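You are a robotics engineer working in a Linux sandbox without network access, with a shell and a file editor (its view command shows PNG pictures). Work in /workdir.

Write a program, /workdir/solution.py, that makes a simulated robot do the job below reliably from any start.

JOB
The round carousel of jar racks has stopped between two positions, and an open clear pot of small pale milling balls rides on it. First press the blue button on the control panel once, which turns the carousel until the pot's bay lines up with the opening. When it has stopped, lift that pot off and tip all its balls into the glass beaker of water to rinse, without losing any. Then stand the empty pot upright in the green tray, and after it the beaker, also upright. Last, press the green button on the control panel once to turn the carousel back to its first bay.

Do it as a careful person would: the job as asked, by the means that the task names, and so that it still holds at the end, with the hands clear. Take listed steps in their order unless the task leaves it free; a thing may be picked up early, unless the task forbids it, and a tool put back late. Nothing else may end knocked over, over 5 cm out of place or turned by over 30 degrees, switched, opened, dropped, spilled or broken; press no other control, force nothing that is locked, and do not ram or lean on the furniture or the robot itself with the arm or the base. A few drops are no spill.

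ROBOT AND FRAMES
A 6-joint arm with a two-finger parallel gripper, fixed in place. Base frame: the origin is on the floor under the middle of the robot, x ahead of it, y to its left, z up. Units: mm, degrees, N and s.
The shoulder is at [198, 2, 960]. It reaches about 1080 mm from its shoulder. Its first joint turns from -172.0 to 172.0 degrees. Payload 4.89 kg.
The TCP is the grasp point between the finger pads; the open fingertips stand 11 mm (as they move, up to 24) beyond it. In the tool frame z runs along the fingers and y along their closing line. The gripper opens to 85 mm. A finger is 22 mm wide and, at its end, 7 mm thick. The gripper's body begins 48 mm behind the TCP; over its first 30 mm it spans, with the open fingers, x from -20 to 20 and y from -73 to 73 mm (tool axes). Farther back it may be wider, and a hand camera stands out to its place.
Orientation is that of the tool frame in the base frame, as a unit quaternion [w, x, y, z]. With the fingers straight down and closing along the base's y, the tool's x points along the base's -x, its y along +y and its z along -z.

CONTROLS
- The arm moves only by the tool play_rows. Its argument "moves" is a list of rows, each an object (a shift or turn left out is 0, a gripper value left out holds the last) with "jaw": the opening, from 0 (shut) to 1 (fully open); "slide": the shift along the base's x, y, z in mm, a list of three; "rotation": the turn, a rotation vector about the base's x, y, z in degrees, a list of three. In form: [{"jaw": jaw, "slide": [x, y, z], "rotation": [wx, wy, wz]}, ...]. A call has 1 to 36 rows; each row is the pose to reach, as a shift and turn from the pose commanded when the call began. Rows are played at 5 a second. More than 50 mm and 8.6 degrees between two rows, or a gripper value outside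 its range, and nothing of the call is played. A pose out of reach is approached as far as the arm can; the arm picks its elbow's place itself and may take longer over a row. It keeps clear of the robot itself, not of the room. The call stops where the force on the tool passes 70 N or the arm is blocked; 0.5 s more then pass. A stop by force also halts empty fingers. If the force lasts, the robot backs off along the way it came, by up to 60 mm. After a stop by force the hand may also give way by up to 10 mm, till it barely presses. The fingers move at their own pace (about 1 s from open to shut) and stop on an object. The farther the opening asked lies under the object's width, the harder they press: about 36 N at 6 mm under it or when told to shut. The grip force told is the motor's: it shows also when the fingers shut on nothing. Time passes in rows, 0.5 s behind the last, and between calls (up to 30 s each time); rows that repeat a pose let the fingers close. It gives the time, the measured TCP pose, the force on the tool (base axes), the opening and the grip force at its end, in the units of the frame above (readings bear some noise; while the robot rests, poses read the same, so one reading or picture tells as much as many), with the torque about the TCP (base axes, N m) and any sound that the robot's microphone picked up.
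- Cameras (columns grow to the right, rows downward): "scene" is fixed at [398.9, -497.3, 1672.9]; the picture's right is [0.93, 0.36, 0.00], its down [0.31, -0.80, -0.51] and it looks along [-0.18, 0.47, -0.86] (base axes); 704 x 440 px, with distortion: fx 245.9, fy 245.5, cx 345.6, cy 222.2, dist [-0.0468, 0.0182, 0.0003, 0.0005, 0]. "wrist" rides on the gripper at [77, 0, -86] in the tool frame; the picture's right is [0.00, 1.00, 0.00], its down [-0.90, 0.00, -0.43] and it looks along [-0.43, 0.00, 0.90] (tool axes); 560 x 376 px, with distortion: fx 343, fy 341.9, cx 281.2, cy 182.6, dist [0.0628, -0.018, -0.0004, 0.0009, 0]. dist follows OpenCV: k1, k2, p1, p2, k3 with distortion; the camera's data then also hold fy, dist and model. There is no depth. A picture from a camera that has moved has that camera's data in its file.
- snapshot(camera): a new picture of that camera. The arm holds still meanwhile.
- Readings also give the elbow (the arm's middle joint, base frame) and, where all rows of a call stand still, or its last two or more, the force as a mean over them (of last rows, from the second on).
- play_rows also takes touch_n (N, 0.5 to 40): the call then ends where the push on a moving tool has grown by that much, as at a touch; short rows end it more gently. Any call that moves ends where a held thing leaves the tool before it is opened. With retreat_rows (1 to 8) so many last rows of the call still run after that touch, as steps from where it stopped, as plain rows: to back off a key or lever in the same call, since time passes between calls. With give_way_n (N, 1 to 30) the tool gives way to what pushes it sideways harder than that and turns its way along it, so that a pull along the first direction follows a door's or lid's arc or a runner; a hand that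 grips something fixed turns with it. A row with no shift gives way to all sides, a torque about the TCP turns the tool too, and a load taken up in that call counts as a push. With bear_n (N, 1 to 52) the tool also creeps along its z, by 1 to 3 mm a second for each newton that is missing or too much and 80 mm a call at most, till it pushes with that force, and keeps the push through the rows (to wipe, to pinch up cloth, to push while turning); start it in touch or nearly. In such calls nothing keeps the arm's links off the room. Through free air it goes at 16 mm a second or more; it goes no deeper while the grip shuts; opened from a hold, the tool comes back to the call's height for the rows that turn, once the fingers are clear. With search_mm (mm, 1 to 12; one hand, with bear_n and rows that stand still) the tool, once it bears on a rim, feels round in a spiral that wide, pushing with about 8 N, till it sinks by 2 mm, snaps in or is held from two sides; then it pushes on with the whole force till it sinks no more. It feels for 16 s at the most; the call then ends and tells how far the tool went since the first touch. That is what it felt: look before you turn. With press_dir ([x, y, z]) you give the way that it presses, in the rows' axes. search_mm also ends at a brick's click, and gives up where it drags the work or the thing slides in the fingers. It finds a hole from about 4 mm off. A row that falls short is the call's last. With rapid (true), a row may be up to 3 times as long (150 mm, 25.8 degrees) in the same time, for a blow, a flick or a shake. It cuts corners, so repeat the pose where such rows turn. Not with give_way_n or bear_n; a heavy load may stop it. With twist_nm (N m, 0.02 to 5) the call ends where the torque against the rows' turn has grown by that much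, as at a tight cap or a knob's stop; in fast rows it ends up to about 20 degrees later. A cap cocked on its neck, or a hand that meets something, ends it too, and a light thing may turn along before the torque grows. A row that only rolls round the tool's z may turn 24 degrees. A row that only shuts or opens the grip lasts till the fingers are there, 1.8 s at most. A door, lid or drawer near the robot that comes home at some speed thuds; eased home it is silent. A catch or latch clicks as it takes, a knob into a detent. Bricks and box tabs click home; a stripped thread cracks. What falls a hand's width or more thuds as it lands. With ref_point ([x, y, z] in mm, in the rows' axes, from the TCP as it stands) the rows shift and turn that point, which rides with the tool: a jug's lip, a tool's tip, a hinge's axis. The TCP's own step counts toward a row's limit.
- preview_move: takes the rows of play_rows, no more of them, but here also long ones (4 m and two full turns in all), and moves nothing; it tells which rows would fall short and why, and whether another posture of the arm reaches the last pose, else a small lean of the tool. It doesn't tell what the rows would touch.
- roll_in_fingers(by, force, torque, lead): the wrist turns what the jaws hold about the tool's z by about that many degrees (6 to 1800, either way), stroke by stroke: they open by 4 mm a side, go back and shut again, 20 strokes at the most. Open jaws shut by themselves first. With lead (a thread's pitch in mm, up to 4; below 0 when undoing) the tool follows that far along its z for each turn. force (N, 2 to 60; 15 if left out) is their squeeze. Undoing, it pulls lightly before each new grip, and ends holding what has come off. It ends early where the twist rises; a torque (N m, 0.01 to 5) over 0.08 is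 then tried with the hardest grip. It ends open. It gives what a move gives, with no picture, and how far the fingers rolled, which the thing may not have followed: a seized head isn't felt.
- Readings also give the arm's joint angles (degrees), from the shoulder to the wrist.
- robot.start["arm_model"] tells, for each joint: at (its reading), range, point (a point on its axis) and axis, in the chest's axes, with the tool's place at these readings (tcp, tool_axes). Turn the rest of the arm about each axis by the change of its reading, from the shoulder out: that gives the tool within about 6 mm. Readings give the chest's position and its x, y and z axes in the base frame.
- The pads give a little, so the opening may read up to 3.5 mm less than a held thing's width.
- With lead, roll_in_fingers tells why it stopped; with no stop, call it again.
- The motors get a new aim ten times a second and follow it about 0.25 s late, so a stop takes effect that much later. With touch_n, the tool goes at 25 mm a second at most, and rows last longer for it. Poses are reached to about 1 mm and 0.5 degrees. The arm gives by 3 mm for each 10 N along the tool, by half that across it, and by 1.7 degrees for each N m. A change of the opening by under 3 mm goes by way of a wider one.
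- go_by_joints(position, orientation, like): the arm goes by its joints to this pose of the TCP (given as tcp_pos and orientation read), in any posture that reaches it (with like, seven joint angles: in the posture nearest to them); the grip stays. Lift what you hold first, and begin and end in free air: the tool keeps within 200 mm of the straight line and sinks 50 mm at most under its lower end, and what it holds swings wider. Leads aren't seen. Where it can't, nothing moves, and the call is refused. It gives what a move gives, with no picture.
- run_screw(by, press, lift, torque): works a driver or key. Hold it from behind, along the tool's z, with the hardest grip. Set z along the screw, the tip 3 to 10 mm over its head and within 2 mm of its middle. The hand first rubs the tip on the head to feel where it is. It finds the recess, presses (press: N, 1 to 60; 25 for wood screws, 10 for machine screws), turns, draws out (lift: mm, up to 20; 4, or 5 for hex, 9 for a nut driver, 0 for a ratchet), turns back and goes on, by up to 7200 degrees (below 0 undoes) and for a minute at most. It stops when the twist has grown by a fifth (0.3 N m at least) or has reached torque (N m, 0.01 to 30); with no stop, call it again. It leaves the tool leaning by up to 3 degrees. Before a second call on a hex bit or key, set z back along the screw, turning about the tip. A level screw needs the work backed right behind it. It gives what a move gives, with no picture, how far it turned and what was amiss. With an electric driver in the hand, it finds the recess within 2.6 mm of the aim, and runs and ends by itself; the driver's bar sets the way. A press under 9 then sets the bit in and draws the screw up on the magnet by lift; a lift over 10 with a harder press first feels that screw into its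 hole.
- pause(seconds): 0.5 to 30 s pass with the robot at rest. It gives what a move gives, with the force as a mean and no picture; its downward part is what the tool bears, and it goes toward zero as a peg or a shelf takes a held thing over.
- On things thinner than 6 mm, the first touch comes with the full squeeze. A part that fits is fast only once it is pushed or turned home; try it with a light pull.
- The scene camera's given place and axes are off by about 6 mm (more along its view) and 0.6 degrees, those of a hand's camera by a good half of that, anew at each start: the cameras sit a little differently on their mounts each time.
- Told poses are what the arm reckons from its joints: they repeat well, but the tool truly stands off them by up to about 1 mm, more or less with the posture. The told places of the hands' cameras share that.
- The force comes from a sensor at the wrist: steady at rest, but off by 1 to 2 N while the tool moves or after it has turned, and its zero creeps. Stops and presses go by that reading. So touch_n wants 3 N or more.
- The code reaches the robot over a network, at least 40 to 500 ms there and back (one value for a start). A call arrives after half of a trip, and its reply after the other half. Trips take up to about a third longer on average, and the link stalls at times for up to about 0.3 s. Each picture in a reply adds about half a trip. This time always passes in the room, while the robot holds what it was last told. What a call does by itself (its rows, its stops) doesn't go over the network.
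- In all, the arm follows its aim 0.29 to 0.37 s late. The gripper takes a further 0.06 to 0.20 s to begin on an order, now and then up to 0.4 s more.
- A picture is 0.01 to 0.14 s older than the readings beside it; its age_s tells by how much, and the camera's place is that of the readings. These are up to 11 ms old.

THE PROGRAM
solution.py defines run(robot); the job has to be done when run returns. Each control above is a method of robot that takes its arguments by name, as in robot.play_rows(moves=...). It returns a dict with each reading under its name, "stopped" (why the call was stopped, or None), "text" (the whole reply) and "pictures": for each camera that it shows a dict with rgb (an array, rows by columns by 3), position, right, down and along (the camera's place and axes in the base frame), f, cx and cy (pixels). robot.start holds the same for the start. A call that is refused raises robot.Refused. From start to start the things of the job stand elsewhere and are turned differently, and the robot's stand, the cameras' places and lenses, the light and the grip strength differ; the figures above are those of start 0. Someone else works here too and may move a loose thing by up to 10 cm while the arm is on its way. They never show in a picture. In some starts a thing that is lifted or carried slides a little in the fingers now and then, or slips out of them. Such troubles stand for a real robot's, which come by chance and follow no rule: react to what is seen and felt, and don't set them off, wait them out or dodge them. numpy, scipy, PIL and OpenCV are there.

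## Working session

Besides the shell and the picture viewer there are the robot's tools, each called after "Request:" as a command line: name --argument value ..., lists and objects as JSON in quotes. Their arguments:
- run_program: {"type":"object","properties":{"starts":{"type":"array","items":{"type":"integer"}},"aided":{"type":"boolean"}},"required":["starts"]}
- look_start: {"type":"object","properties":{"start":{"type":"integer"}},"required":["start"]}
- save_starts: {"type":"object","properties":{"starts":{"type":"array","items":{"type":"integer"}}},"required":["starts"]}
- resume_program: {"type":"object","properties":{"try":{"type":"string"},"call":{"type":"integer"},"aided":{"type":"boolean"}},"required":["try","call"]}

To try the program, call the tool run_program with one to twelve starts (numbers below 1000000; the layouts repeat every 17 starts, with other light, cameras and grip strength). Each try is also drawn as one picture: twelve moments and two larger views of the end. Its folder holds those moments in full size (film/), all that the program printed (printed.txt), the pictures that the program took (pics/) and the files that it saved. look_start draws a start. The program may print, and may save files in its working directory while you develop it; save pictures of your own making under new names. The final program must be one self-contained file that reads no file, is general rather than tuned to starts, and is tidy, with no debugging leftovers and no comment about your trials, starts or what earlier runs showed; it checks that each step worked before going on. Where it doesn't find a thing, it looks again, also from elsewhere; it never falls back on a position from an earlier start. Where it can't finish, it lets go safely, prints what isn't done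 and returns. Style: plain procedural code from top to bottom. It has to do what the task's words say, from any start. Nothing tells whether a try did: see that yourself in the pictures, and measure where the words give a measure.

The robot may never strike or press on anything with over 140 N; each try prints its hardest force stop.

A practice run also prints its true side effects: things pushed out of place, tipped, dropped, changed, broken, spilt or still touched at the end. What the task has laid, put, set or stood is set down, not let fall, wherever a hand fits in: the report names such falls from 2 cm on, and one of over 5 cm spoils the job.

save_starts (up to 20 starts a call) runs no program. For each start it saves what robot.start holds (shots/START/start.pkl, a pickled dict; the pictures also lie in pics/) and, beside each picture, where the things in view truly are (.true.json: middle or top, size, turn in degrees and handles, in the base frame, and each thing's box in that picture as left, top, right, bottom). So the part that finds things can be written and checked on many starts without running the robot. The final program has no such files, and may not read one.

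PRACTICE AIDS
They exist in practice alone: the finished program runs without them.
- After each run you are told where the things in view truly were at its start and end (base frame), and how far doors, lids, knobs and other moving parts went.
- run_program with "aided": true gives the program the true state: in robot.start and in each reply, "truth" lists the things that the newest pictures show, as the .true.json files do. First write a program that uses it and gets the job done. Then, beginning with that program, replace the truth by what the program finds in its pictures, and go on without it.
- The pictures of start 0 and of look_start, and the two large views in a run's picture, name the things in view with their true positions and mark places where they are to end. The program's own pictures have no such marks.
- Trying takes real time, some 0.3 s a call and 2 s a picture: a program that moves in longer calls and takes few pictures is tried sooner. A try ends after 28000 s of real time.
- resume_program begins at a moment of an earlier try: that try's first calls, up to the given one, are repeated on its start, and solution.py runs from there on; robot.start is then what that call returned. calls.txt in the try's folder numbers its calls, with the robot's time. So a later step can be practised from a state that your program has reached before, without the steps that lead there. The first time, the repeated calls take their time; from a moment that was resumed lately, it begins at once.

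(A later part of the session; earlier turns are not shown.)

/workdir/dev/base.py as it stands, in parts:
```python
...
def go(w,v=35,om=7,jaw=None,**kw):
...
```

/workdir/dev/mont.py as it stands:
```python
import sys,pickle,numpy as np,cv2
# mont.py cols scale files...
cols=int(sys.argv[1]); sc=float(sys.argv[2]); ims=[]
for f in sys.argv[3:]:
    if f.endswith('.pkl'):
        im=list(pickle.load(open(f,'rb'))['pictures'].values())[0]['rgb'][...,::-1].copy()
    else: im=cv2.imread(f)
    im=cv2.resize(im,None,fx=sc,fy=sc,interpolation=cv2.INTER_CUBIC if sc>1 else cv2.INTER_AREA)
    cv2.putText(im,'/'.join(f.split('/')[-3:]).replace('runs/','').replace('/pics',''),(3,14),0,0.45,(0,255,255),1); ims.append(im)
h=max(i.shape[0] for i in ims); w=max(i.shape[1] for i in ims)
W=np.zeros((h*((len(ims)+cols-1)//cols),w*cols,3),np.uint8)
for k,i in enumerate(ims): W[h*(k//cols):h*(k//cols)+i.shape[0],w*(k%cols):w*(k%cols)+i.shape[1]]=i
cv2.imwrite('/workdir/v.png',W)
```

View /workdir/v.png

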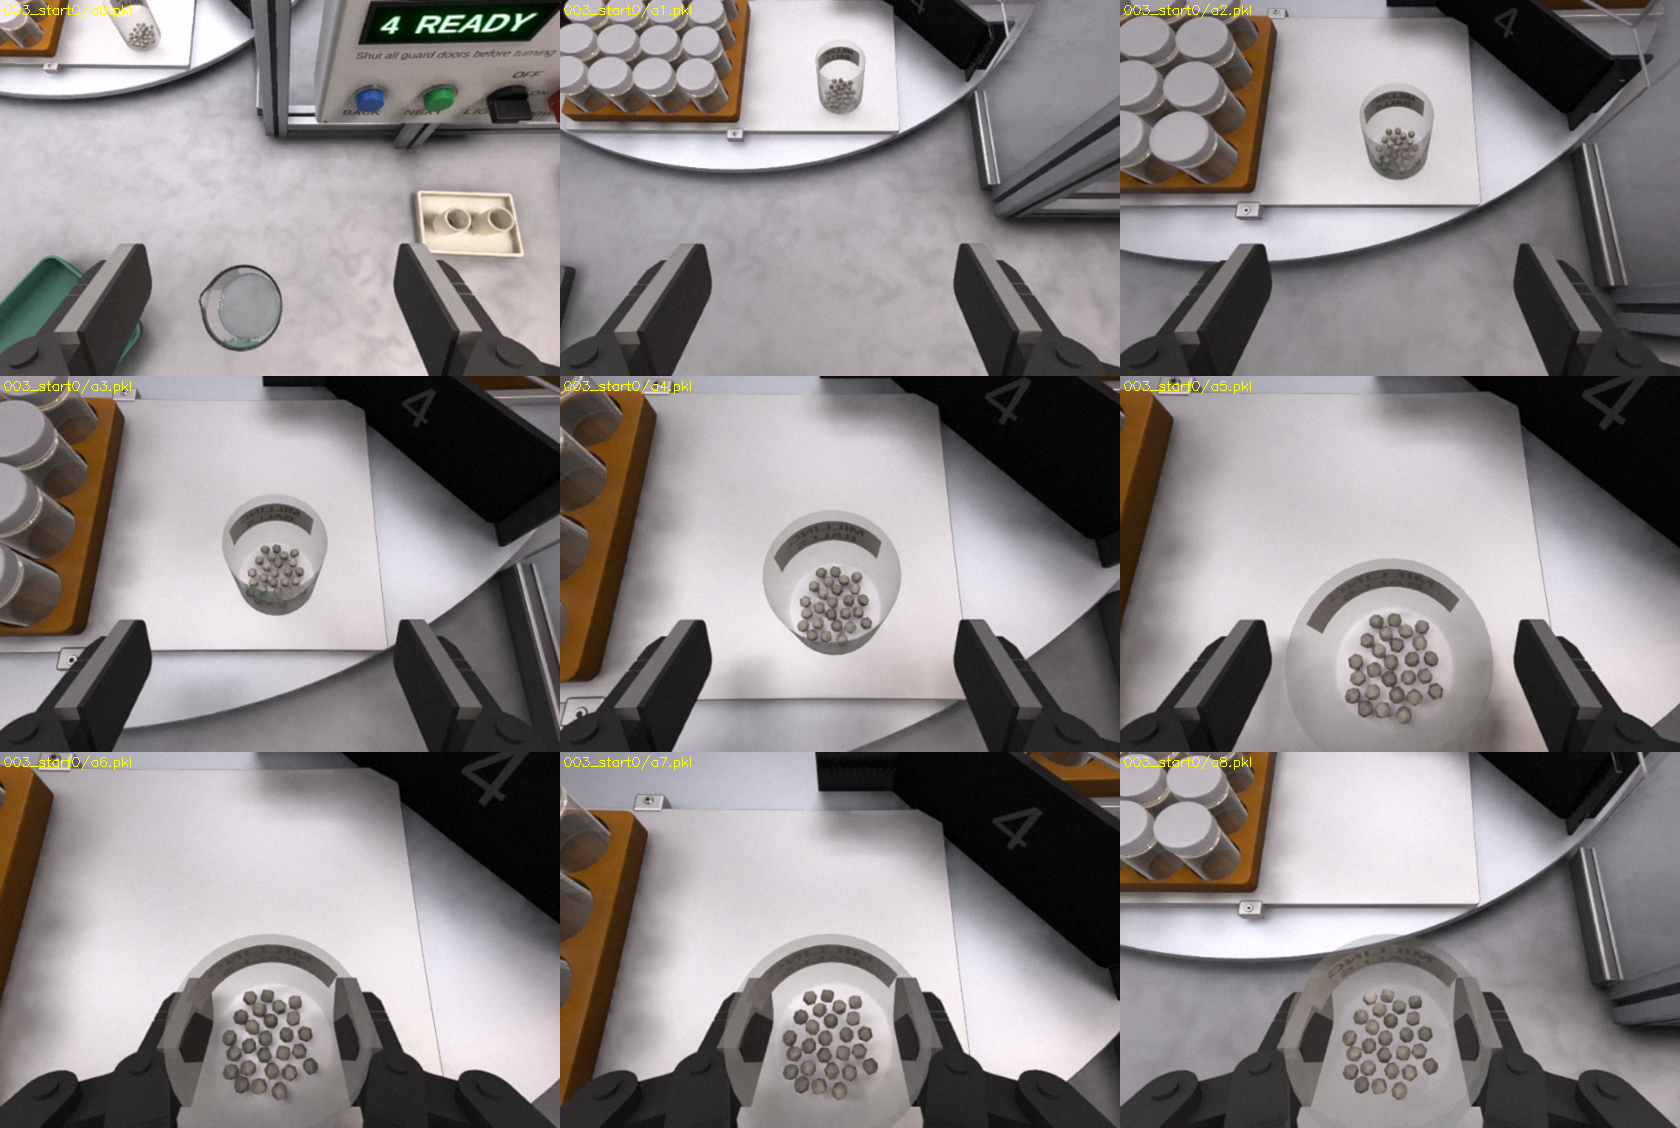

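```bash
cd /workdir/dev; cat > cam.py <<'E'
import numpy as np, cv2, pickle
def project(pic,P):
    d=np.asarray(P,float)-pic['position']
    z=np.maximum(d@pic['along'],1e-3); x=d@pic['right']/z; y=d@pic['down']/z
    k1,k2,p1,p2,k3=pic['dist']; r=np.minimum(x*x+y*y,3); g=1+r*(k1+r*(k2+r*k3))
    return np.stack([pic['f']*(x*g+2*p1*x*y+p2*(r+2*x*x))+pic['cx'],pic['fy']*(y*g+p1*(r+2*y*y)+2*p2*x*y)+pic['cy']],-1)
E
python3 -c "
from cam import *
out=[]
for s,B in ((15,(652,-525)),(8,(602,-575))):
    pic=pickle.load(open(f'../shots/{s}/start.pkl','rb'))['pictures']['scene']
    xs=B[0]+np.arange(300,-450,-1.); ys=B[1]+np.arange(950,-550,-1.)
    X,Y=np.meshgrid(xs,ys,indexing='ij'); uv=project(pic,np.stack([X,Y,0*X+850],-1)).astype('f4')
    im=cv2.remap(pic['rgb'][...,::-1],uv[...,0],uv[...,1],cv2.INTER_CUBIC)
    for k in range(-400,301,100): cv2.line(im,(0,300-k),(1500,300-k),(0,160,255),1); cv2.putText(im,str(k),(0,298-k),0,.5,(0,0,255))
    for k in range(-500,951,100): cv2.line(im,(950-k,0),(950-k,750),(0,160,255),1); cv2.putText(im,str(k),(952-k,745),0,.5,(0,0,255))
    out.append(im)
cv2.imwrite('../v.png',np.vstack(out))
"
```

```text
(no output)
```

View /workdir/v.png

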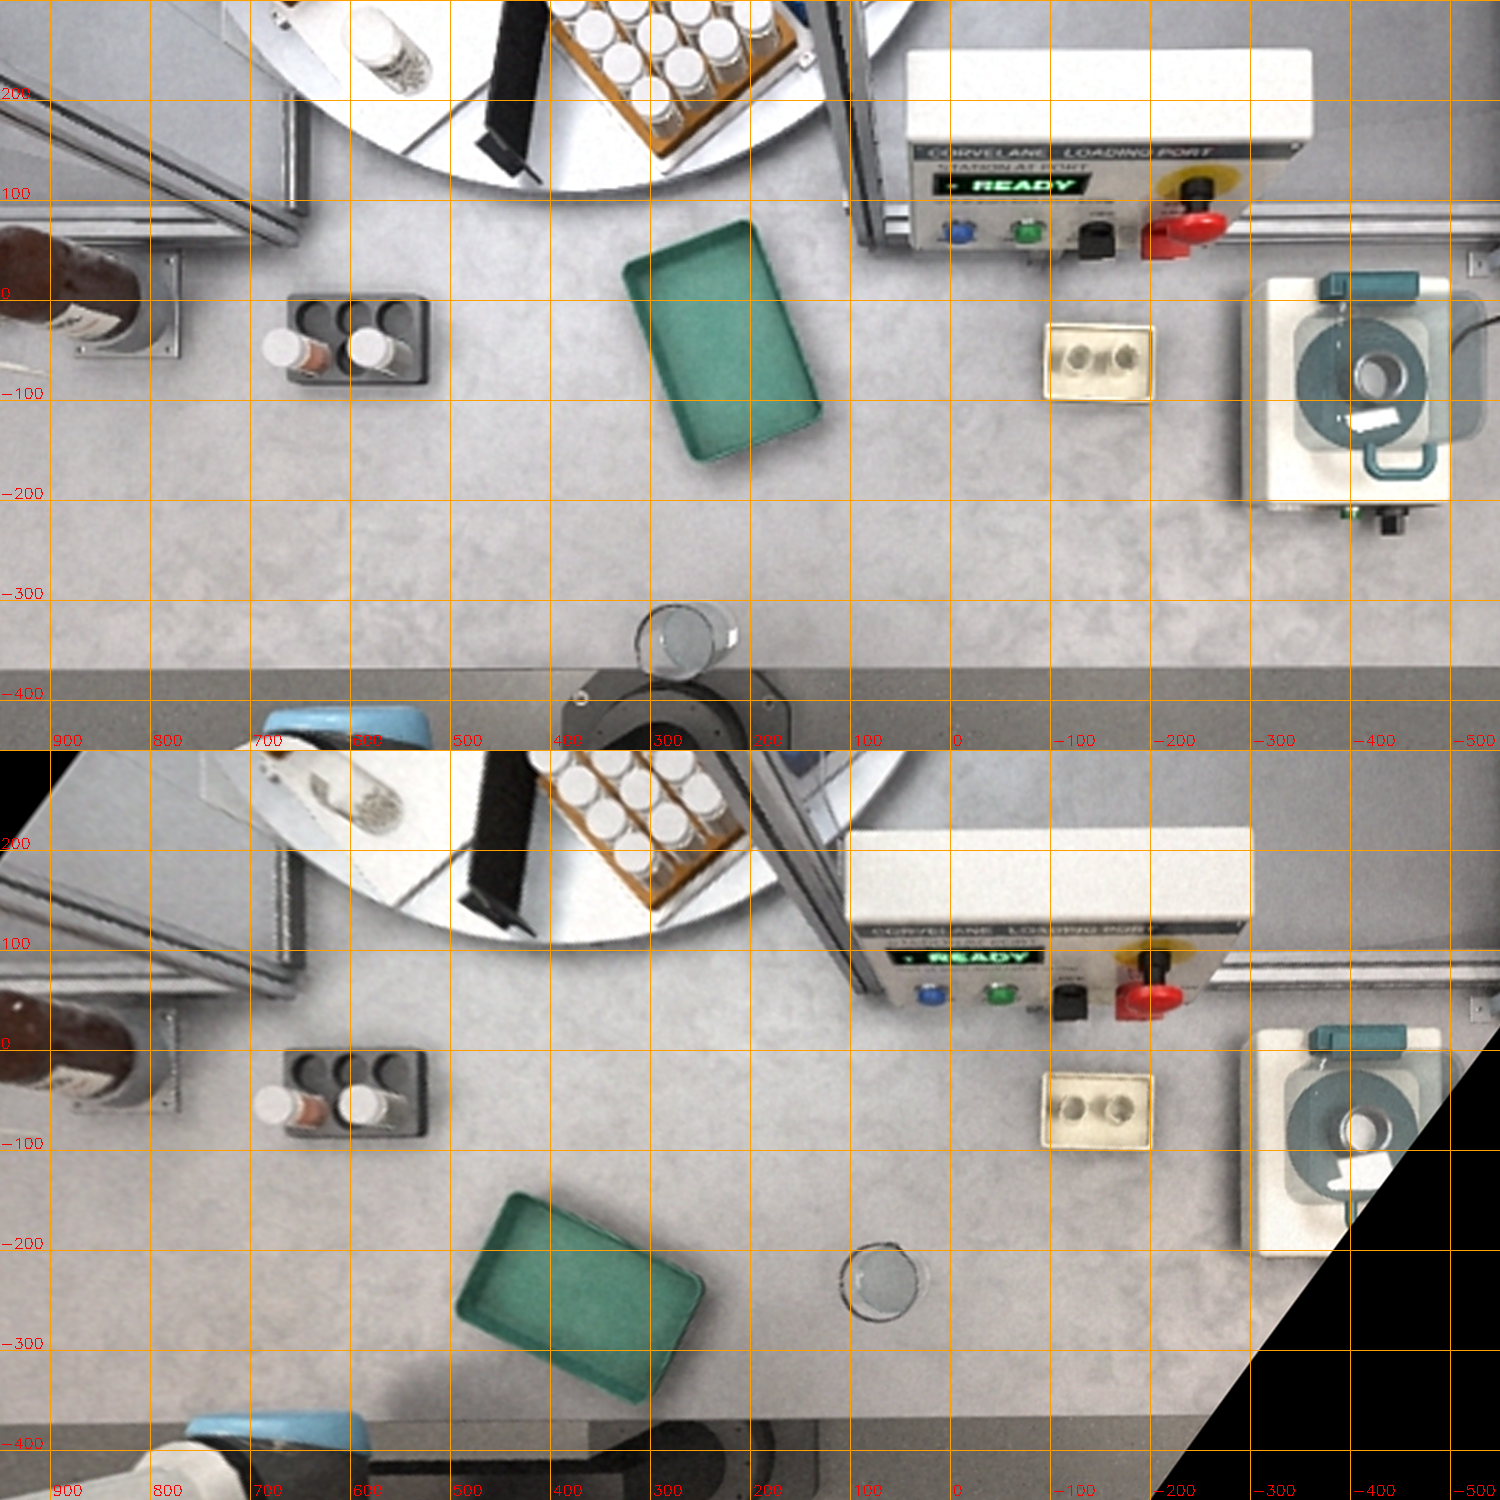

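```bash
cd /workdir/dev; cat > p_head.py <<'E'
import cv2
import numpy as np
from scipy.optimize import least_squares
from scipy.spatial.transform import Rotation

# Sizes of the bench and the labware, in mm.
BENCH_Z = 850.0
CAROUSEL_Z = 883.0
POT_RADIUS, POT_HEIGHT = 24.0, 60.0
BEAKER_RADIUS, BEAKER_HEIGHT = 35.0, 95.0
TRAY_LENGTH, TRAY_WIDTH, TRAY_HEIGHT, TRAY_FLOOR = 210.0, 140.0, 28.0, 4.0
BUTTON_SPACING = 55.0

# Fixed parts of the cell as boxes (low corner, high corner), measured from the blue button.
CELL_BOXES = np.array([
    [[50, -2000, -200], [2000, 105, 1500]],     # wall on the panel's side of the opening
    [[50, 640, -200], [2000, 2000, 1500]],      # wall on the other side
    [[0, -230, -45], [70, 40, 155]],            # control panel
    [[-50, -230, -35], [0, -85, 115]],          # its switches and emergency stop
    [[-235, -550, -200], [50, -285, 0]],        # mixer
    [[-105, -195, -200], [-15, -85, -120]],     # crucibles
    [[-90, 515, -200], [10, 665, -110]],        # transfer rack
    [[-150, 750, -200], [50, 950, 60]],         # ethanol bottle
    [[110, 105, -200], [900, 640, -135]],       # carousel plate
    [[-375, -2000, -900], [2000, 2000, -168]],  # bench
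], float)

# The hand as spheres in the tool frame: x, y, z, radius.
HAND_SPHERES = np.array([
    [0, 0, -70, 24], [0, 50, -62, 24], [0, -50, -62, 24], [0, 0, -110, 42],
    [0, 0, -155, 42], [0, 0, -200, 45], [0, 0, -250, 52], [82, 0, -104, 30],
], float)

POT_PITCH = 45.0        # slant of the hand that holds the pot upright
POT_GRIP_HEIGHT = 32.0  # TCP above the pot's foot
POUR_TILT = 122.0
BEAKER_GRIP_DEPTH = 24.0
PRESS_PITCH = 30.0
CARRY_Z = BENCH_Z + BEAKER_HEIGHT + 55


E
cat > p_motion.py <<'E'
# ---------------------------------------------------------------- motion
# A pose is [x, y, z, heading, pitch]: the fingers point along the heading, pitched down
# from level, and close horizontally, with the hand camera above or ahead of them.

def tool_axes(heading, pitch):
    a, b = np.radians([heading, pitch])
    z = np.array([np.cos(b) * np.cos(a), np.cos(b) * np.sin(a), -np.sin(b)])
    x = np.array([np.sin(b) * np.cos(a), np.sin(b) * np.sin(a), np.cos(b)])
    return np.column_stack([x, np.cross(z, x), z])


def level(heading):
    return np.array([np.cos(np.radians(heading)), np.sin(np.radians(heading)), 0.0])


def pose(point, heading, pitch):
    return np.array([*point, heading, pitch], float)


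def raised(target, z):
    return np.array([target[0], target[1], z, target[3], target[4]])


def tool_now(job):
    w, x, y, z = job["reading"]["orientation"]
    return np.array(job["reading"]["tcp_pos"], float), Rotation.from_quat([x, y, z, w]).as_matrix()


def pose_now(job):
    """The measured pose, its angles unwrapped to lie near those last asked for."""
    point, axes = tool_now(job)
    heading = np.degrees(np.arctan2(axes[0, 1], -axes[1, 1]))
    heading += 360 * round((job["heading"] - heading) / 360)
    pitch = np.degrees(np.arctan2(-axes[2, 2], axes[2, 0]))
    return pose(point, heading, pitch)


def sample_path(poses, step_mm, step_deg, ease=True):
    """Poses along the polyline, at most a step apart, starting and ending gently."""
    poses = np.array(poses, float)
    legs = np.diff(poses, axis=0)
    cost = np.maximum(np.linalg.norm(legs[:, :3], axis=1) / step_mm, np.linalg.norm(legs[:, 3:], axis=1) / step_deg)
    along = np.concatenate([[0], np.cumsum(cost + 1e-6)])
    count = int(np.ceil(along[-1])) + (2 if ease else 0)
    rank = np.arange(count)
    pace = np.minimum(np.minimum(rank + 1, count - rank) / 3, 1) if ease else np.ones(count)
    marks = np.cumsum(pace) / pace.sum() * along[-1]
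    return np.column_stack([np.interp(marks, along, poses[:, k]) for k in range(5)])


def rows_to(job, poses):
    point, axes = tool_now(job)
    return [{"slide": (p[:3] - point).tolist(),
             "rotation": Rotation.from_matrix(tool_axes(*p[3:]) @ axes.T).as_rotvec(degrees=True).tolist()}
            for p in poses]


def play(job, rows, **options):
    job["reading"] = job["robot"].play_rows(moves=rows, **options)
    return job["reading"]


def move(job, poses, speed=200.0, turn=36.0, jaw=None, **options):
    """Go through the poses (mm/s, degrees/s). True if nothing stopped the arm."""
    start = pose_now(job)
    path = sample_path([start, *poses], speed / 5, turn / 5, ease="touch_n" not in options)
    while len(path):
        turned = np.cumsum(np.linalg.norm(np.diff(np.vstack([start, path])[:, 3:], axis=0), axis=1))
        count = min(36, int((turned < 165).sum()))
        rows = rows_to(job, path[:count])
        if jaw is not None:
            rows[0]["jaw"] = jaw
        job["heading"] = path[count // 2, 3]
        if play(job, rows, **options)["stopped"]:
            return False
        start, path = path[count - 1], path[count:]
    return True


def set_jaw(job, width):
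    return play(job, [{"jaw": float(np.clip(width / 85, 0, 1))}] * 2)["grip_width"]


# ---------------------------------------------------------------- choosing a clear way

def arm_frames(job, joints):
    """TCP, tool axes, and a point and direction of each joint's axis, in the base frame."""
    model = job["robot"].start["arm_model"]
    turn, shift = np.eye(3), np.array(job["robot"].start["chest position"], float)
    points, axes = [], []
    for point, axis, angle, zero in zip(np.array(model["point"]), np.array(model["axis"]), joints, model["at"]):
        points.append(turn @ point + shift)
        axes.append(turn @ axis)
        step = cv2.Rodrigues(axis * np.radians(angle - zero))[0]
        shift = shift + turn @ (point - step @ point)
        turn = turn @ step
    return turn @ model["tcp"] + shift, turn @ np.array(model["tool_axes"]).T, np.array(points), np.array(axes)


def solve_joints(job, target, joints):
    """Joint angles near the given ones that reach the pose, or None."""
    goal = tool_axes(*target[3:])
    for _ in range(25):
        tcp, tool, points, axes = arm_frames(job, joints)
        error = np.concatenate([target[:3] - tcp, 200 * cv2.Rodrigues(goal @ tool.T)[0].ravel()])
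        if np.linalg.norm(error) < 1:
            return joints
        jacobian = np.vstack([np.cross(axes, tcp - points).T, 200 * axes.T])
        step = np.degrees(jacobian.T @ np.linalg.solve(jacobian @ jacobian.T + 25 * np.eye(6), error))
        joints = joints + step * min(1, 15 / np.abs(step).max())
    return None


def arm_spheres(job, joints):
    tcp, tool, points, _ = arm_frames(job, joints)
    hand = np.column_stack([tcp + HAND_SPHERES[:, :3] @ tool.T, HAND_SPHERES[:, 3]])
    elbow, wrist_1, wrist_2 = points[3:6]
    links = [[*wrist_2, 58], [*wrist_1, 60], *([*(wrist_1 + (elbow - wrist_1) * s), 50] for s in (0.25, 0.5, 1))]
    return np.vstack([hand, links])


def obstacles(job):
    boxes = list(CELL_BOXES + job["blue"])
    boxes.append([[-100, -130, 0], [200, 130, 1060]])  # the robot's own stand and shoulder
    for name, radius, height in (("beaker", BEAKER_RADIUS, BEAKER_HEIGHT), ("pot", POT_RADIUS, POT_HEIGHT)):
        if job.get(name) is not None and job["held"] != name:
            boxes.append([job[name] - [radius, radius, 0], job[name] + [radius, radius, height]])
    return np.array(boxes, float)


def way_cost(job, poses):
    """Grows as the arm nears an obstacle, a joint limit or a wrist singularity; inf if it cannot go."""
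    joints = np.array(job["reading"]["joint angles"], float)
    limits = np.array(job["robot"].start["arm_model"]["range"], float)
    moving = limits[:, 1] > limits[:, 0]
    boxes, gaps, margin, travel = obstacles(job), np.inf, np.inf, 0.0
    for target in sample_path([pose_now(job), *poses], 40, 12, ease=False):
        reached = solve_joints(job, target, joints)
        if reached is None:
            return np.inf
        travel += np.abs(reached - joints).max()
        joints = reached
        margin = min(margin, (joints - limits[:, 0])[moving].min(), (limits[:, 1] - joints)[moving].min(),
                     joints[5] - 5, 175 - joints[5])
        spheres = arm_spheres(job, joints)
        centres = spheres[:, None, :3]
        outside = np.maximum(np.maximum(boxes[:, 0] - centres, centres - boxes[:, 1]), 0)
        gaps = np.minimum(gaps, np.linalg.norm(outside, axis=2) - spheres[:, 3:])
    if margin < 1 or gaps.min() < -8:
        return np.inf
    return (np.maximum(50 - gaps, 0) ** 2).sum() / 10 + 2 * max(18 - margin, 0) ** 2 + 0.3 * travel


E
cat > t_plan.py <<'E'
import pickle,json,types,time
exec(open('p_head.py').read()+open('p_motion.py').read())
np.set_printoptions(suppress=True,linewidth=220,precision=0)
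def setpose(job,w):
    j=np.array(job['reading']['joint angles'],float)
    for t in sample_path([pose_now(job),w],40,10,False): j=solve_joints(job,t,j)
    q=Rotation.from_matrix(tool_axes(*w[3:])).as_quat()
    job['reading']={'joint angles':j,'tcp_pos':w[:3],'orientation':[q[3],*q[:3]]}; job['heading']=w[3]
def pour_pose(b,h,tilt):
    t=np.radians(tilt); top=28
    lip=np.array([24*np.cos(t)+top*np.sin(t),-24*np.sin(t)+top*np.cos(t)])
    hh=8+min(60*np.cos(t),30/np.tan(max(t,1e-3))) if tilt<90 else 8+ 15*np.cos(t)
    return pose(b+level(h)*(-8-lip[0])+[0,0,95+hh-lip[1]],h,45+tilt)
for s in range(17):
    d=pickle.load(open(f'../shots/{s}/start.pkl','rb')); T={}
    for c in ('scene','wrist'):
        for t in json.load(open(f'../shots/{s}/pics/000_{c}.true.json'))['things']: T.setdefault(t['name'],t)
    B=np.array(T['back button']['centre']); b=np.array([*T['lab beaker']['centre'][:2],850])
    job=dict(robot=types.SimpleNamespace(start=d),reading=d,heading=180,blue=B,beaker=b,held='pot')
    setpose(job,pose([400,-350,1280],0,55)); setpose(job,pose([B[0]-60,B[1]+262,1000],0,45))
    t0=time.time(); H=range(-30,181,15)
    c=[way_cost(job,[pour_pose(b,h,t) for t in (0,30,60,90,122)]) for h in H]
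    print(s,b[:2],round(np.degrees(np.arctan2(b[1],b[0]-60))),np.array(c),H[np.argmin(c)],round(time.time()-t0,1))
E
python3 t_plan.py
```

```text
0 [ 492. -366.] -40 [ inf  inf  inf 841. 268. 499. 722. 335. 326. 519.  inf  inf  inf  inf  inf] 30 0.2
1 [ 504. -590.] -53 [  inf   inf   inf   inf   inf 1281.  376.  884.   inf   inf   inf   inf   inf   inf   inf] 60 0.2
2 [ 398. -388.] -49 [ inf 922. 446. 254. 330. 689. 559. 303. 358. 384. 441. 435. 389. 507. 743.] 15 0.2
3 [ 320. -468.] -61 [740. 607. 290. 261. 608. 649. 318. 340. 338. 322. 348. 334. 313. 506. 475.] 15 0.2
4 [ 434. -422.] -48 [ inf  inf  inf 320. 333. 695. 549. 301. 347. 364. 419. 675. 837.  inf  inf] 75 0.2
5 [ 325. -388.] -56 [ 935.  537.  341.  238.  449.  750.  391.  385.  500.  911.   inf 1178.  837.  713.  313.] 15 0.2
6 [ 518. -424.] -43 [  inf   inf   inf  592.  274.  583.  673.  294.  335.  384.  777. 1182.   inf   inf   inf] 30 0.2
7 [ 369. -210.] -34 [  inf 1227.  700.  437.  306.  321.  600.  849.   inf   inf   inf   inf   inf   inf   inf] 30 0.2
8 [ 373. -518.] -59 [ inf  inf  inf 464. 580. 672. 318. 337. 363. 344. 376. 758.  inf  inf  inf] 60 0.2
9 [ 350. -177.] -31 [  inf   inf  887.  480.  338.  293.  499. 1092.   inf   inf   inf   inf   inf   inf 1687.] 45 0.2
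10 [ 359. -528.] -60 [ inf  inf  inf  inf 655. 634. 320. 344. 364. 330. 358. 577.  inf  inf  inf] 60 0.2
11 [ 356. -503.] -60 [1121.   inf  559.  302.  596.  670.  322.  342.  330.  325.  338.  339.  393.  689.  891.] 15 0.2
12 [ 357. -160.] -28 [  inf   inf 1065.  547.  372.  294.  427.  896.   inf   inf   inf   inf   inf   inf   inf] 45 0.2
13 [ 295. -335.] -55 [1028.  553.  356.  238.  400.  745.  729.   inf   inf   inf   inf   inf   inf   inf  267.] 15 0.2
14 [ 508. -538.] -50 [ inf  inf  inf  inf  inf 958. 452. 321. 638.  inf  inf  inf  inf  inf  inf] 75 0.2
15 [ 316. -274.] -47 [  inf  860.  470.  294.  278.  566. 1126.   inf   inf   inf   inf   inf   inf   inf  407.] 30 0.2
16 [ 345. -499.] -60 [ inf  inf  inf  inf 662. 653. 320. 343. 362. 324. 357. 444.  inf  inf  inf] 60 0.2
```

```bash
cd /workdir/dev; cat > a_job.py <<'E'
import pickle
def look(job,tag):
    r=job['robot'].snapshot(camera='wrist'); pic=r['pictures']['wrist']; job['n']+=1
    job['truth']={}
    for t in r['truth']: job['truth'].setdefault(t['name'],t)
    pickle.dump(dict(pictures={'wrist':pic},truth=r['truth'],reading={k:v for k,v in job['reading'].items() if k not in('pictures','truth')},tag=tag),open(f"{job['n']:02d}_{tag}.pkl",'wb'))
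    T=job['truth']; rd=job['reading']
    tr=[t for t in r['truth'] if t['name']=='jar tray' and 'top' in t][0]
    job['blue']=np.array(T['back button']['centre']); job['green']=np.array(T['next button']['centre'])
    job['beaker']=np.array([*T['lab beaker']['centre'][:2],T['lab beaker']['foot_top_z'][0]])
    job['tray']=np.array(tr['top']); job['tray_yaw']=tr['yaw']
    job['pot']=np.array([*T['ball pot']['centre'][:2],T['ball pot']['foot_top_z'][0]])
    p,R=tool_now(job); h=job['held']
    rel=(np.array(T[{'pot':'ball pot','beaker':'lab beaker'}[h]]['centre'])-p)@R if h else ''
    print(job['n'],tag,rd['time_s'],'tcp',rd['tcp_pos'],'F',rd['wrist_force'],'w',rd['grip_width'],'pot',T['ball pot']['centre'],T['ball pot']['tilt'],'bk',T['lab beaker']['centre'],T['lab beaker']['tilt'],'tray',tr['top'],tr['yaw'],np.round(rel,1) if h else '',rd['stopped'] or '',rd.get('heard',''))
    return pic
def pour_pose(b,h,tilt):
    t=np.radians(tilt); top=POT_HEIGHT-POT_GRIP_HEIGHT
    lip=np.array([24*np.cos(t)+top*np.sin(t),-24*np.sin(t)+top*np.cos(t)])
    hh=9+max(6*np.cos(t),0)+min(60*np.cos(t),30/np.tan(max(t,1e-3))) if tilt<90 else 9+15*np.cos(t)
    return pose(b+level(h)*(-8-lip[0])+[0,0,95+hh-lip[1]],h,45+tilt)
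def press(job,name):
    B=job[name]
    stand=pose(B+[-180,0,80],0,30)
    move(job,[stand],jaw=0); look(job,name+'far')
    move(job,[pose(B+[-90,0,2.5],0,30)]); look(job,name+'near')
    move(job,[pose(B+[-42,0,2.5],0,30)],speed=100)
    ok=move(job,[pose(B+[-20,0,2.5],0,30)],speed=10,touch_n=10); print(job['reading']['text'].replace('\n',' | '))
    move(job,[pose(B+[-60,0,2.5],0,30),stand]); look(job,name+'after')
    job['robot'].pause(seconds=2); look(job,name+'after')
    job['robot'].pause(seconds=1); look(job,name+'after')
def best(job,cands):
    c=[way_cost(job,x[0])+x[1] for x in cands]; i=int(np.argmin(c)); print('costs',np.round(c),i); return cands[i]
def run(robot):
    job=dict(robot=robot,reading=robot.start,heading=180.,held=None,n=0)
    move(job,[pose([400,-350,1280],90,80),pose([400,-350,1280],0,55)]); look(job,'survey')
    move(job,[pose([400,-150,1280],0,55)]); look(job,'survey')
    press(job,'blue'); B=job['blue']
    move(job,[pose(B+[-150,150,100],0,45),pose(B+[-10,262,80],0,45)],jaw=1); look(job,'potfar')
    z=tool_axes(0,45)[:,2]
    for d,v in ((130,200),(55,120),(0,60)):
        for k in range(3):
            p=job['pot'].copy()
            move(job,[pose(p+[0,0,POT_GRIP_HEIGHT]-d*z,0,45)],speed=v); look(job,f'pot{d}')
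            if np.linalg.norm(p-job['pot'])<3: break
    set_jaw(job,36); job['held']='pot'; look(job,'potheld')
    g=pose_now(job); g[3:]=0,45
    move(job,[raised(g,g[2]+25)],speed=60); look(job,'potlift')
    out=pose([B[0]-20,g[1],CARRY_Z],0,45)
    move(job,[raised(g,CARRY_Z-30),out],speed=120); look(job,'potout')
    for k in range(3):
        b=job['beaker'].copy()
        def way(h): return [pose(b-100*level(h)+[0,0,CARRY_Z+10-850],h,45)]+[pour_pose(b,h,t) for t in (35,60,90,POUR_TILT)]
        W=best(job,[(way(h),0) for h in range(-15,136,15)])[0]; h=W[0][3]
        move(job,W[:1],speed=140); look(job,'bkfar')
        if np.linalg.norm(b-job['beaker'])>3: continue
        move(job,[pour_pose(b,h,10),W[1]],speed=100); look(job,'bknear')
        if np.linalg.norm(b-job['beaker'])<3: break
    move(job,[pour_pose(b,h,t) for t in (45,55,65,75)],speed=60,turn=30); look(job,'tilt75')
    move(job,[pour_pose(b,h,t) for t in (80,85,90,95,100,110,POUR_TILT)],speed=60,turn=12); look(job,'poured')
    move(job,[pour_pose(b,h,t) for t in (110,90,75,60,45,30,15)]+W[:1],speed=140); look(job,'back')
    for k in range(3):
        c=job['tray'].copy(); u=level(job['tray_yaw'])
        def way(s,h):
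            p=c+s*52*u+[0,0,POT_GRIP_HEIGHT]
            return [pose([*(c-40*level(h))[:2],CARRY_Z+20],h,45),pose([*p[:2],CARRY_Z-30],h,45),pose(p,h,45)]
        W,_,side=best(job,[(way(s,h),0,s) for s in(-1,1) for h in range(-15,136,30)])
        move(job,W[:1],speed=160); look(job,'trayfar')
        if np.linalg.norm(c-job['tray'])>3: continue
        move(job,[W[1],raised(W[2],W[2][2]+45)],speed=120); look(job,'traynear')
        if np.linalg.norm(c-job['tray'])<3: break
    move(job,[raised(W[2],W[2][2]+12)],speed=80)
    move(job,[raised(W[2],W[2][2]-8)],speed=10,touch_n=4); look(job,'potdown')
    set_jaw(job,75); job['held']=None
    g=pose_now(job); z=tool_axes(*g[3:])[:,2]
    move(job,[pose(g[:3]-50*z+[0,0,10],*g[3:]),pose(g[:3]-60*z+[0,0,90],*g[3:])],speed=120); look(job,'potleft')
    for k in range(3):
        b=job['beaker'].copy(); yaw=job['truth']['lab beaker']['yaw']
        def way(h): return [pose(b+[0,0,95+90],h,90),pose(b+[0,0,95+28],h,90)]
        W=best(job,[(way(h),0) for h in [(yaw+60)%180-60+a for a in (0,180)]])[0]; h=W[0][3]
        move(job,[raised(pose_now(job),1040),W[0]],jaw=1); look(job,'bktop')
        if np.linalg.norm(b-job['beaker'])>3: continue
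        move(job,W[1:],speed=100); look(job,'bktop2')
        if np.linalg.norm(b-job['beaker'])<3: break
    g=pose(b+[0,0,95-BEAKER_GRIP_DEPTH],h,90)
    move(job,[g],speed=25,touch_n=6); look(job,'bkaround')
    set_jaw(job,58); job['held']='beaker'; look(job,'bkheld')
    move(job,[raised(g,g[2]+25)],speed=50); look(job,'bklift')
    move(job,[raised(g,g[2]+85)],speed=80); look(job,'bklift2')
    for k in range(3):
        c=job['tray'].copy(); u=level(job['tray_yaw']); side=np.sign((job['pot']-c)@u)
        p=c-side*40*u+[0,0,95-BEAKER_GRIP_DEPTH]
        W=best(job,[([pose([*p[:2],g[2]+85],hh,90),pose(p,hh,90)],0) for hh in range(0,271,30)])[0]
        move(job,W[:1],speed=120,turn=30); look(job,'bktray')
        if np.linalg.norm(c-job['tray'])<3: break
    move(job,[raised(W[1],W[1][2]+14)],speed=80); look(job,'bktray2')
    move(job,[raised(W[1],W[1][2]-8)],speed=10,touch_n=5); look(job,'bkdown')
    set_jaw(job,85); job['held']=None
    move(job,[raised(pose_now(job),1080)],speed=100); look(job,'bkleft')
    move(job,[pose(B+[-220,100,150],30,70)]);look(job,'mid')
    press(job,'green')
E
cat p_head.py p_motion.py a_job.py > ../solution.py
```

```text
(no output)
```

Request:
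run_program --starts '[0]' --aided true

```text
start 0: the program ran to its end; ended at 133 s after 86 calls; force stops 0; side effects: none; picture: runs/004_start0/film.png
truly, at the start (base frame, mm): back button middle [652.0, -475.0, 1018.0], slid to -0.0 (shut 0.0, open 4.0); ball pot middle [860.0, 67.0, 913.0], turned 49.0 degrees; lab beaker middle [492.0, -366.0, 897.0], turned -101.0 degrees; jar tray top [425.0, -145.0, 854.0], turned -35.0 degrees; next button middle [652.0, -530.0, 1018.0], slid to -0.0 (shut 0.0, open 4.0)
truly, at the end (base frame, mm): back button middle [652.0, -475.0, 1018.0], slid to -0.0 (shut 0.0, open 4.0); ball pot middle [382.0, -115.0, 884.0], turned 175.0 degrees; lab beaker middle [458.0, -168.0, 901.0], turned -89.0 degrees; next button middle [652.0, -530.0, 1018.0], slid to -0.0 (shut 0.0, open 4.0); emergency stop button middle [630.0, -640.0, 1093.0], slid to 0.0 (shut 0.0, open 8.0); cell light switch middle [647.0, -585.0, 1016.0], turned to 90.0 degrees (shut 0.0, open 90.0); cell power switch middle [648.0, -640.0, 1016.0], turned to 90.0 degrees (shut 0.0, open 90.0); crucible middle [583.0, -595.0, 872.0], turned -90.0 degrees; crucible middle [583.0, -640.0, 872.0], turned -53.0 degrees; firing tray middle [585.0, -620.0, 857.0], turned -92.0 degrees; mixer hood middle [550.0, -845.0, 977.0], turned to -0.0 degrees (shut 0.0, open 80.0); jar mixer middle [545.0, -845.0, 900.0], turned -90.0 degrees
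truly, parts that move: back button slides from 0 (shut) to 4 (open) mm: -0 at the start, -0 to 3.4 on the way, -0 at the end; next button slides from 0 (shut) to 4 (open) mm: -0 at the start, -0 to 3.2 on the way, -0 at the end; cell light switch turns from 0 (shut) to 90 (open) degrees: 90 at the start, 90 to 90 on the way, 90 at the end; emergency stop button slides from 0 (shut) to 8 (open) mm: 0 at the start, 0 to 0 on the way, 0 at the end; cell power switch turns from 0 (shut) to 90 (open) degrees: 90 at the start, 90 to 90 on the way, 90 at the end; mixer hood turns from 0 (shut) to 80 (open) degrees: -0 at the start, -0 to -0 on the way, -0 at the end
0. 12. 21. 30. 39. 48. 57.] 3
30 bktray 101.2 tcp [457.6, -168.2, 1006.3] F [0.2, -0.2, -3.7] w 70.5 pot [382.0, -115.0, 884.0] 0 bk [458.0, -169.0, 983.0] 0 tray [425.0, -145.0, 854.0] -35.0 [-0.7  0.4 23.3]  
31 bktray2 103.8 tcp [458.0, -167.7, 939.0] F [0.4, 0.9, -2.8] w 70.5 pot [382.0, -115.0, 884.0] 0 bk [458.0, -168.0, 915.0] 0 tray [425.0, -145.0, 854.0] -35.0 [-0.4  0.1 24. ]  
32 bkdown 106.8 tcp [458.0, -167.8, 925.7] F [0.0, -0.8, -2.0] w 70.5 pot [382.0, -115.0, 884.0] 0 bk [458.0, -168.0, 902.0] 0 tray [425.0, -145.0, 854.0] -35.0 [-0.3  0.1 23.7] stopped in row 10: the force on the tool changed by as much as was asked; the commanded pose now lies on the row's line, as far along as the tool got 
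33 bkleft 111.7 tcp [458.3, -168.0, 1079.4] F [-0.4, -0.8, -1.4] w 85.3 pot [382.0, -115.0, 884.0] 0 bk [458.0, -168.0, 901.0] 0 tray [425.0, -145.0, 854.0] -35.0   
34 mid 115.0 tcp [431.8, -374.8, 1167.9] F [0.9, -0.1, 2.0] w 85.3 pot [382.0, -115.0, 884.0] 0 bk [458.0, -168.0, 901.0] 0 tray [425.0, -145.0, 854.0] -35.0   
35 greenfar 117.9 tcp [471.7, -530.2, 1098.6] F [0.9, 1.0, 1.3] w 0.0 pot [382.0, -115.0, 884.0] 0 bk [458.0, -168.0, 901.0] 0 tray [425.0, -145.0, 854.0] -35.0   
36 greennear 120.0 tcp [562.3, -529.9, 1020.1] F [1.6, 0.3, 0.9] w 0.0 pot [382.0, -115.0, 884.0] 0 bk [458.0, -168.0, 901.0] 0 tray [425.0, -145.0, 854.0] -35.0   
time_s: 125.2 | tcp_pos: [624.3, -529.8, 1020.6] | orientation: [0.003, 0.866, 0.0, 0.501] | wrist_force: [-3.1, 0.3, 1.0] | moment: [-0.01, 0.08, -0.04] | grip_width: 0.0 | grasp_force: 25.4 | joint angles: [-68.3, 31.9, 0.0, 94.8, 159.8, 36.5, 128.7] | elbow: [149.0, -206.1, 1321.0] | joints allow a turn about the tool's z of: [40.0, -300.0] | chest position: [-0.2, 0.1, 960.0] | chest axes: [[1.0, 0.0, 0.0001], [0.0, 1.0, 0.0], [-0.0001, 0.0, 1.0]] | heard: click | stopped in row 12: the force on the tool changed by as much as was asked; the commanded pose now lies on the row's line, as far along as the tool got
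37 greenafter 127.6 tcp [473.1, -529.7, 1098.0] F [0.6, 0.0, -0.2] w 0.0 pot [382.0, -115.0, 884.0] 0 bk [458.0, -168.0, 901.0] 0 tray [425.0, -145.0, 854.0] -35.0   
38 greenafter 127.6 tcp [473.1, -529.7, 1098.0] F [0.6, 0.0, -0.2] w 0.0 pot [382.0, -115.0, 884.0] 0 bk [458.0, -168.0, 901.0] 0 tray [425.0, -145.0, 854.0] -35.0   
39 greenafter 127.6 tcp [473.1, -529.7, 1098.0] F [0.6, 0.0, -0.2] w 0.0 pot [382.0, -115.0, 884.0] 0 bk [458.0, -168.0, 901.0] 0 tray [425.0, -145.0, 854.0] -35.0
```

```bash
cd /workdir; cut -c1-215 runs/004_start0/printed.txt | head -36 | sed 's/tray \[.*\] -35.0//'; cd runs/004_start0; python3 ../../dev/mont.py 4 0.75 0[1-2]_*.pkl 05_* 06_* 1[5-9]_*.pkl 2[0-6]_*.pkl 30_* 31_* 33_* 39_*
```

```text
1 survey 7.3 tcp [400.3, -350.6, 1280.0] F [0.4, 0.5, 12.4] w 85.3 pot [860.0, 67.0, 913.0] 0 bk [492.0, -366.0, 897.0] 0    
2 survey 10.0 tcp [399.4, -150.0, 1279.7] F [1.5, 0.9, 13.0] w 85.3 pot [860.0, 67.0, 913.0] 0 bk [492.0, -366.0, 897.0] 0    
3 bluefar 13.6 tcp [472.4, -474.5, 1098.2] F [1.6, 1.8, 10.3] w 0.0 pot [860.0, 67.0, 913.0] 0 bk [492.0, -366.0, 897.0] 0    
4 bluenear 15.7 tcp [561.4, -475.2, 1020.4] F [1.6, 0.8, 11.7] w 0.0 pot [860.0, 67.0, 913.0] 0 bk [492.0, -366.0, 897.0] 0    
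time_s: 20.7 | tcp_pos: [624.5, -474.9, 1021.3] | orientation: [0.002, 0.865, 0.002, 0.501] | wrist_force: [-3.1, -1.1, 0.3] | moment: [0.1, 0.12, 0.18] | grip_width: 0.0 | grasp_force: 25.9 | joint angles: [-66.3, 
5 blueafter 23.0 tcp [472.9, -474.7, 1097.8] F [0.6, -0.9, 0.6] w 0.0 pot [836.0, -215.0, 913.0] 0 bk [492.0, -366.0, 897.0] 0    
6 blueafter 23.0 tcp [472.9, -474.7, 1097.8] F [0.6, -0.9, 0.6] w 0.0 pot [836.0, -215.0, 913.0] 0 bk [492.0, -366.0, 897.0] 0    
7 blueafter 23.0 tcp [472.9, -474.7, 1097.8] F [0.6, -0.9, 0.6] w 0.0 pot [836.0, -215.0, 913.0] 0 bk [492.0, -366.0, 897.0] 0    
8 potfar 31.3 tcp [641.7, -213.2, 1097.6] F [-0.6, -0.9, 1.5] w 85.3 pot [836.0, -215.0, 913.0] 0 bk [492.0, -366.0, 897.0] 0    
9 pot130 33.6 tcp [744.2, -214.7, 1006.9] F [-0.6, -1.1, 1.7] w 85.3 pot [836.0, -215.0, 913.0] 0 bk [492.0, -366.0, 897.0] 0    
10 pot55 35.9 tcp [796.9, -215.3, 954.0] F [-0.2, -1.3, 1.7] w 85.3 pot [836.0, -215.0, 913.0] 0 bk [492.0, -366.0, 897.0] 0    
11 pot0 38.5 tcp [836.3, -215.0, 914.8] F [-0.4, -1.1, 1.8] w 85.3 pot [836.0, -215.0, 913.0] 0 bk [492.0, -366.0, 897.0] 0    
12 potheld 40.9 tcp [836.3, -214.9, 914.9] F [-0.7, -1.5, 2.0] w 47.2 pot [836.0, -215.0, 913.0] 0 bk [492.0, -366.0, 897.0] 0  [-1.6  0.1  1.1]  
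13 potlift 43.0 tcp [836.4, -214.5, 939.6] F [0.3, -1.0, -0.3] w 47.2 pot [836.0, -215.0, 938.0] 0 bk [492.0, -366.0, 897.0] 0  [-1.4  0.5  0.8]  
14 potout 46.6 tcp [631.8, -215.2, 1000.3] F [-0.2, -1.6, 0.6] w 47.2 pot [631.0, -215.0, 999.0] 1 bk [492.0, -366.0, 897.0] 0  [-1.5 -0.2  0.4]  
costs [ inf  inf 830. 257. 487. 712. 323. 309. 754.  inf  inf] 3
15 bkfar 50.4 tcp [405.4, -416.7, 1010.2] F [-0.9, -0.7, 0.4] w 47.2 pot [405.0, -416.0, 1009.0] 0 bk [492.0, -366.0, 897.0] 0  [-0.9 -0.8  0.8]  
16 bknear 53.4 tcp [453.9, -387.6, 992.4] F [-0.1, -1.8, 1.8] w 47.2 pot [453.0, -388.0, 991.0] 35 bk [492.0, -366.0, 897.0] 0  [-1.2 -0.1  1.2]  
17 tilt75 56.5 tcp [456.9, -386.5, 979.5] F [-2.3, -2.7, 2.8] w 47.2 pot [455.0, -387.0, 979.0] 75 bk [492.0, -366.0, 897.0] 0  [-1.4 -0.5  1.4]  
18 poured 62.0 tcp [475.2, -375.6, 981.3] F [-3.8, -4.9, 1.4] w 47.2 pot [474.0, -376.0, 982.0] 122 bk [492.0, -366.0, 897.0] 0  [-1.  -0.3  1. ]  
19 back 67.1 tcp [405.4, -416.1, 1010.1] F [0.1, -0.8, 1.4] w 47.2 pot [405.0, -416.0, 1008.0] 1 bk [492.0, -366.0, 897.0] 0  [-1.7 -0.3  1.3]  
costs [ inf  inf 428.  18.  22.  28.  inf  inf  18.  61.  80.  23.] 3
20 trayfar 70.4 tcp [414.2, -183.1, 1019.8] F [-0.7, -0.8, -1.4] w 47.2 pot [414.0, -183.0, 1018.0] 1 bk [492.0, -366.0, 897.0] 0  [-1.2 -0.2  1.3]  
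21 traynear 73.1 tcp [382.9, -114.9, 930.7] F [-0.9, -1.4, -0.9] w 47.2 pot [382.0, -115.0, 929.0] 1 bk [492.0, -366.0, 897.0] 0  [-1.4 -0.8  1. ]  
22 potdown 77.8 tcp [382.2, -114.9, 885.9] F [-0.3, -0.5, 0.1] w 46.7 pot [382.0, -115.0, 884.0] 1 bk [492.0, -366.0, 897.0] 0  [-1.4 -0.2  1.2] stopped in row 9: the force on the to
23 potleft 82.5 tcp [371.2, -155.7, 1018.3] F [-0.5, 0.5, -0.6] w 75.6 pot [382.0, -115.0, 884.0] 0 bk [492.0, -366.0, 897.0] 0    
costs [13. 50.] 0
24 bktop 85.5 tcp [492.3, -366.6, 1035.4] F [-1.4, -0.8, 1.8] w 85.3 pot [382.0, -115.0, 884.0] 0 bk [492.0, -366.0, 897.0] 0    
25 bktop2 87.9 tcp [492.2, -366.2, 972.3] F [-1.8, -1.5, 1.9] w 85.3 pot [382.0, -115.0, 884.0] 0 bk [492.0, -366.0, 897.0] 0    
26 bkaround 91.2 tcp [491.7, -365.8, 921.0] F [0.3, -0.6, 0.2] w 85.3 pot [382.0, -115.0, 884.0] 0 bk [492.0, -366.0, 897.0] 0    
27 bkheld 93.2 tcp [491.7, -365.8, 921.2] F [0.2, -1.0, 0.3] w 70.5 pot [382.0, -115.0, 884.0] 0 bk [491.0, -366.0, 897.0] 0  [-0.2 -0.6 24.2]  
28 bklift 95.4 tcp [492.0, -366.0, 945.6] F [0.9, -0.4, -2.5] w 70.5 pot [382.0, -115.0, 884.0] 0 bk [492.0, -366.0, 922.0] 0  [-0.  -0.1 23.6]  
29 bklift2 97.8 tcp [491.8, -365.7, 1006.1] F [0.2, 0.0, -3.2] w 70.5 pot [382.0, -115.0, 884.0] 0 bk [492.0, -366.0, 982.0] 1  [-0.4  0.3 24.1]  
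costs [32. 22. 13. 10. 12. 21. 30. 39. 48. 57.] 3
30 bktray 101.2 tcp [457.6, -168.2, 1006.3] F [0.2, -0.2, -3.7] w 70.5 pot [382.0, -115.0, 884.0] 0 bk [458.0, -169.0, 983.0] 0  [-0.7  0.4 23.3]  
31 bktray2 103.8 tcp [458.0, -167.7, 939.0] F [0.4, 0.9, -2.8] w 70.5 pot [382.0, -115.0, 884.0] 0 bk [458.0, -168.0, 915.0] 0  [-0.4  0.1 24. ]  
```

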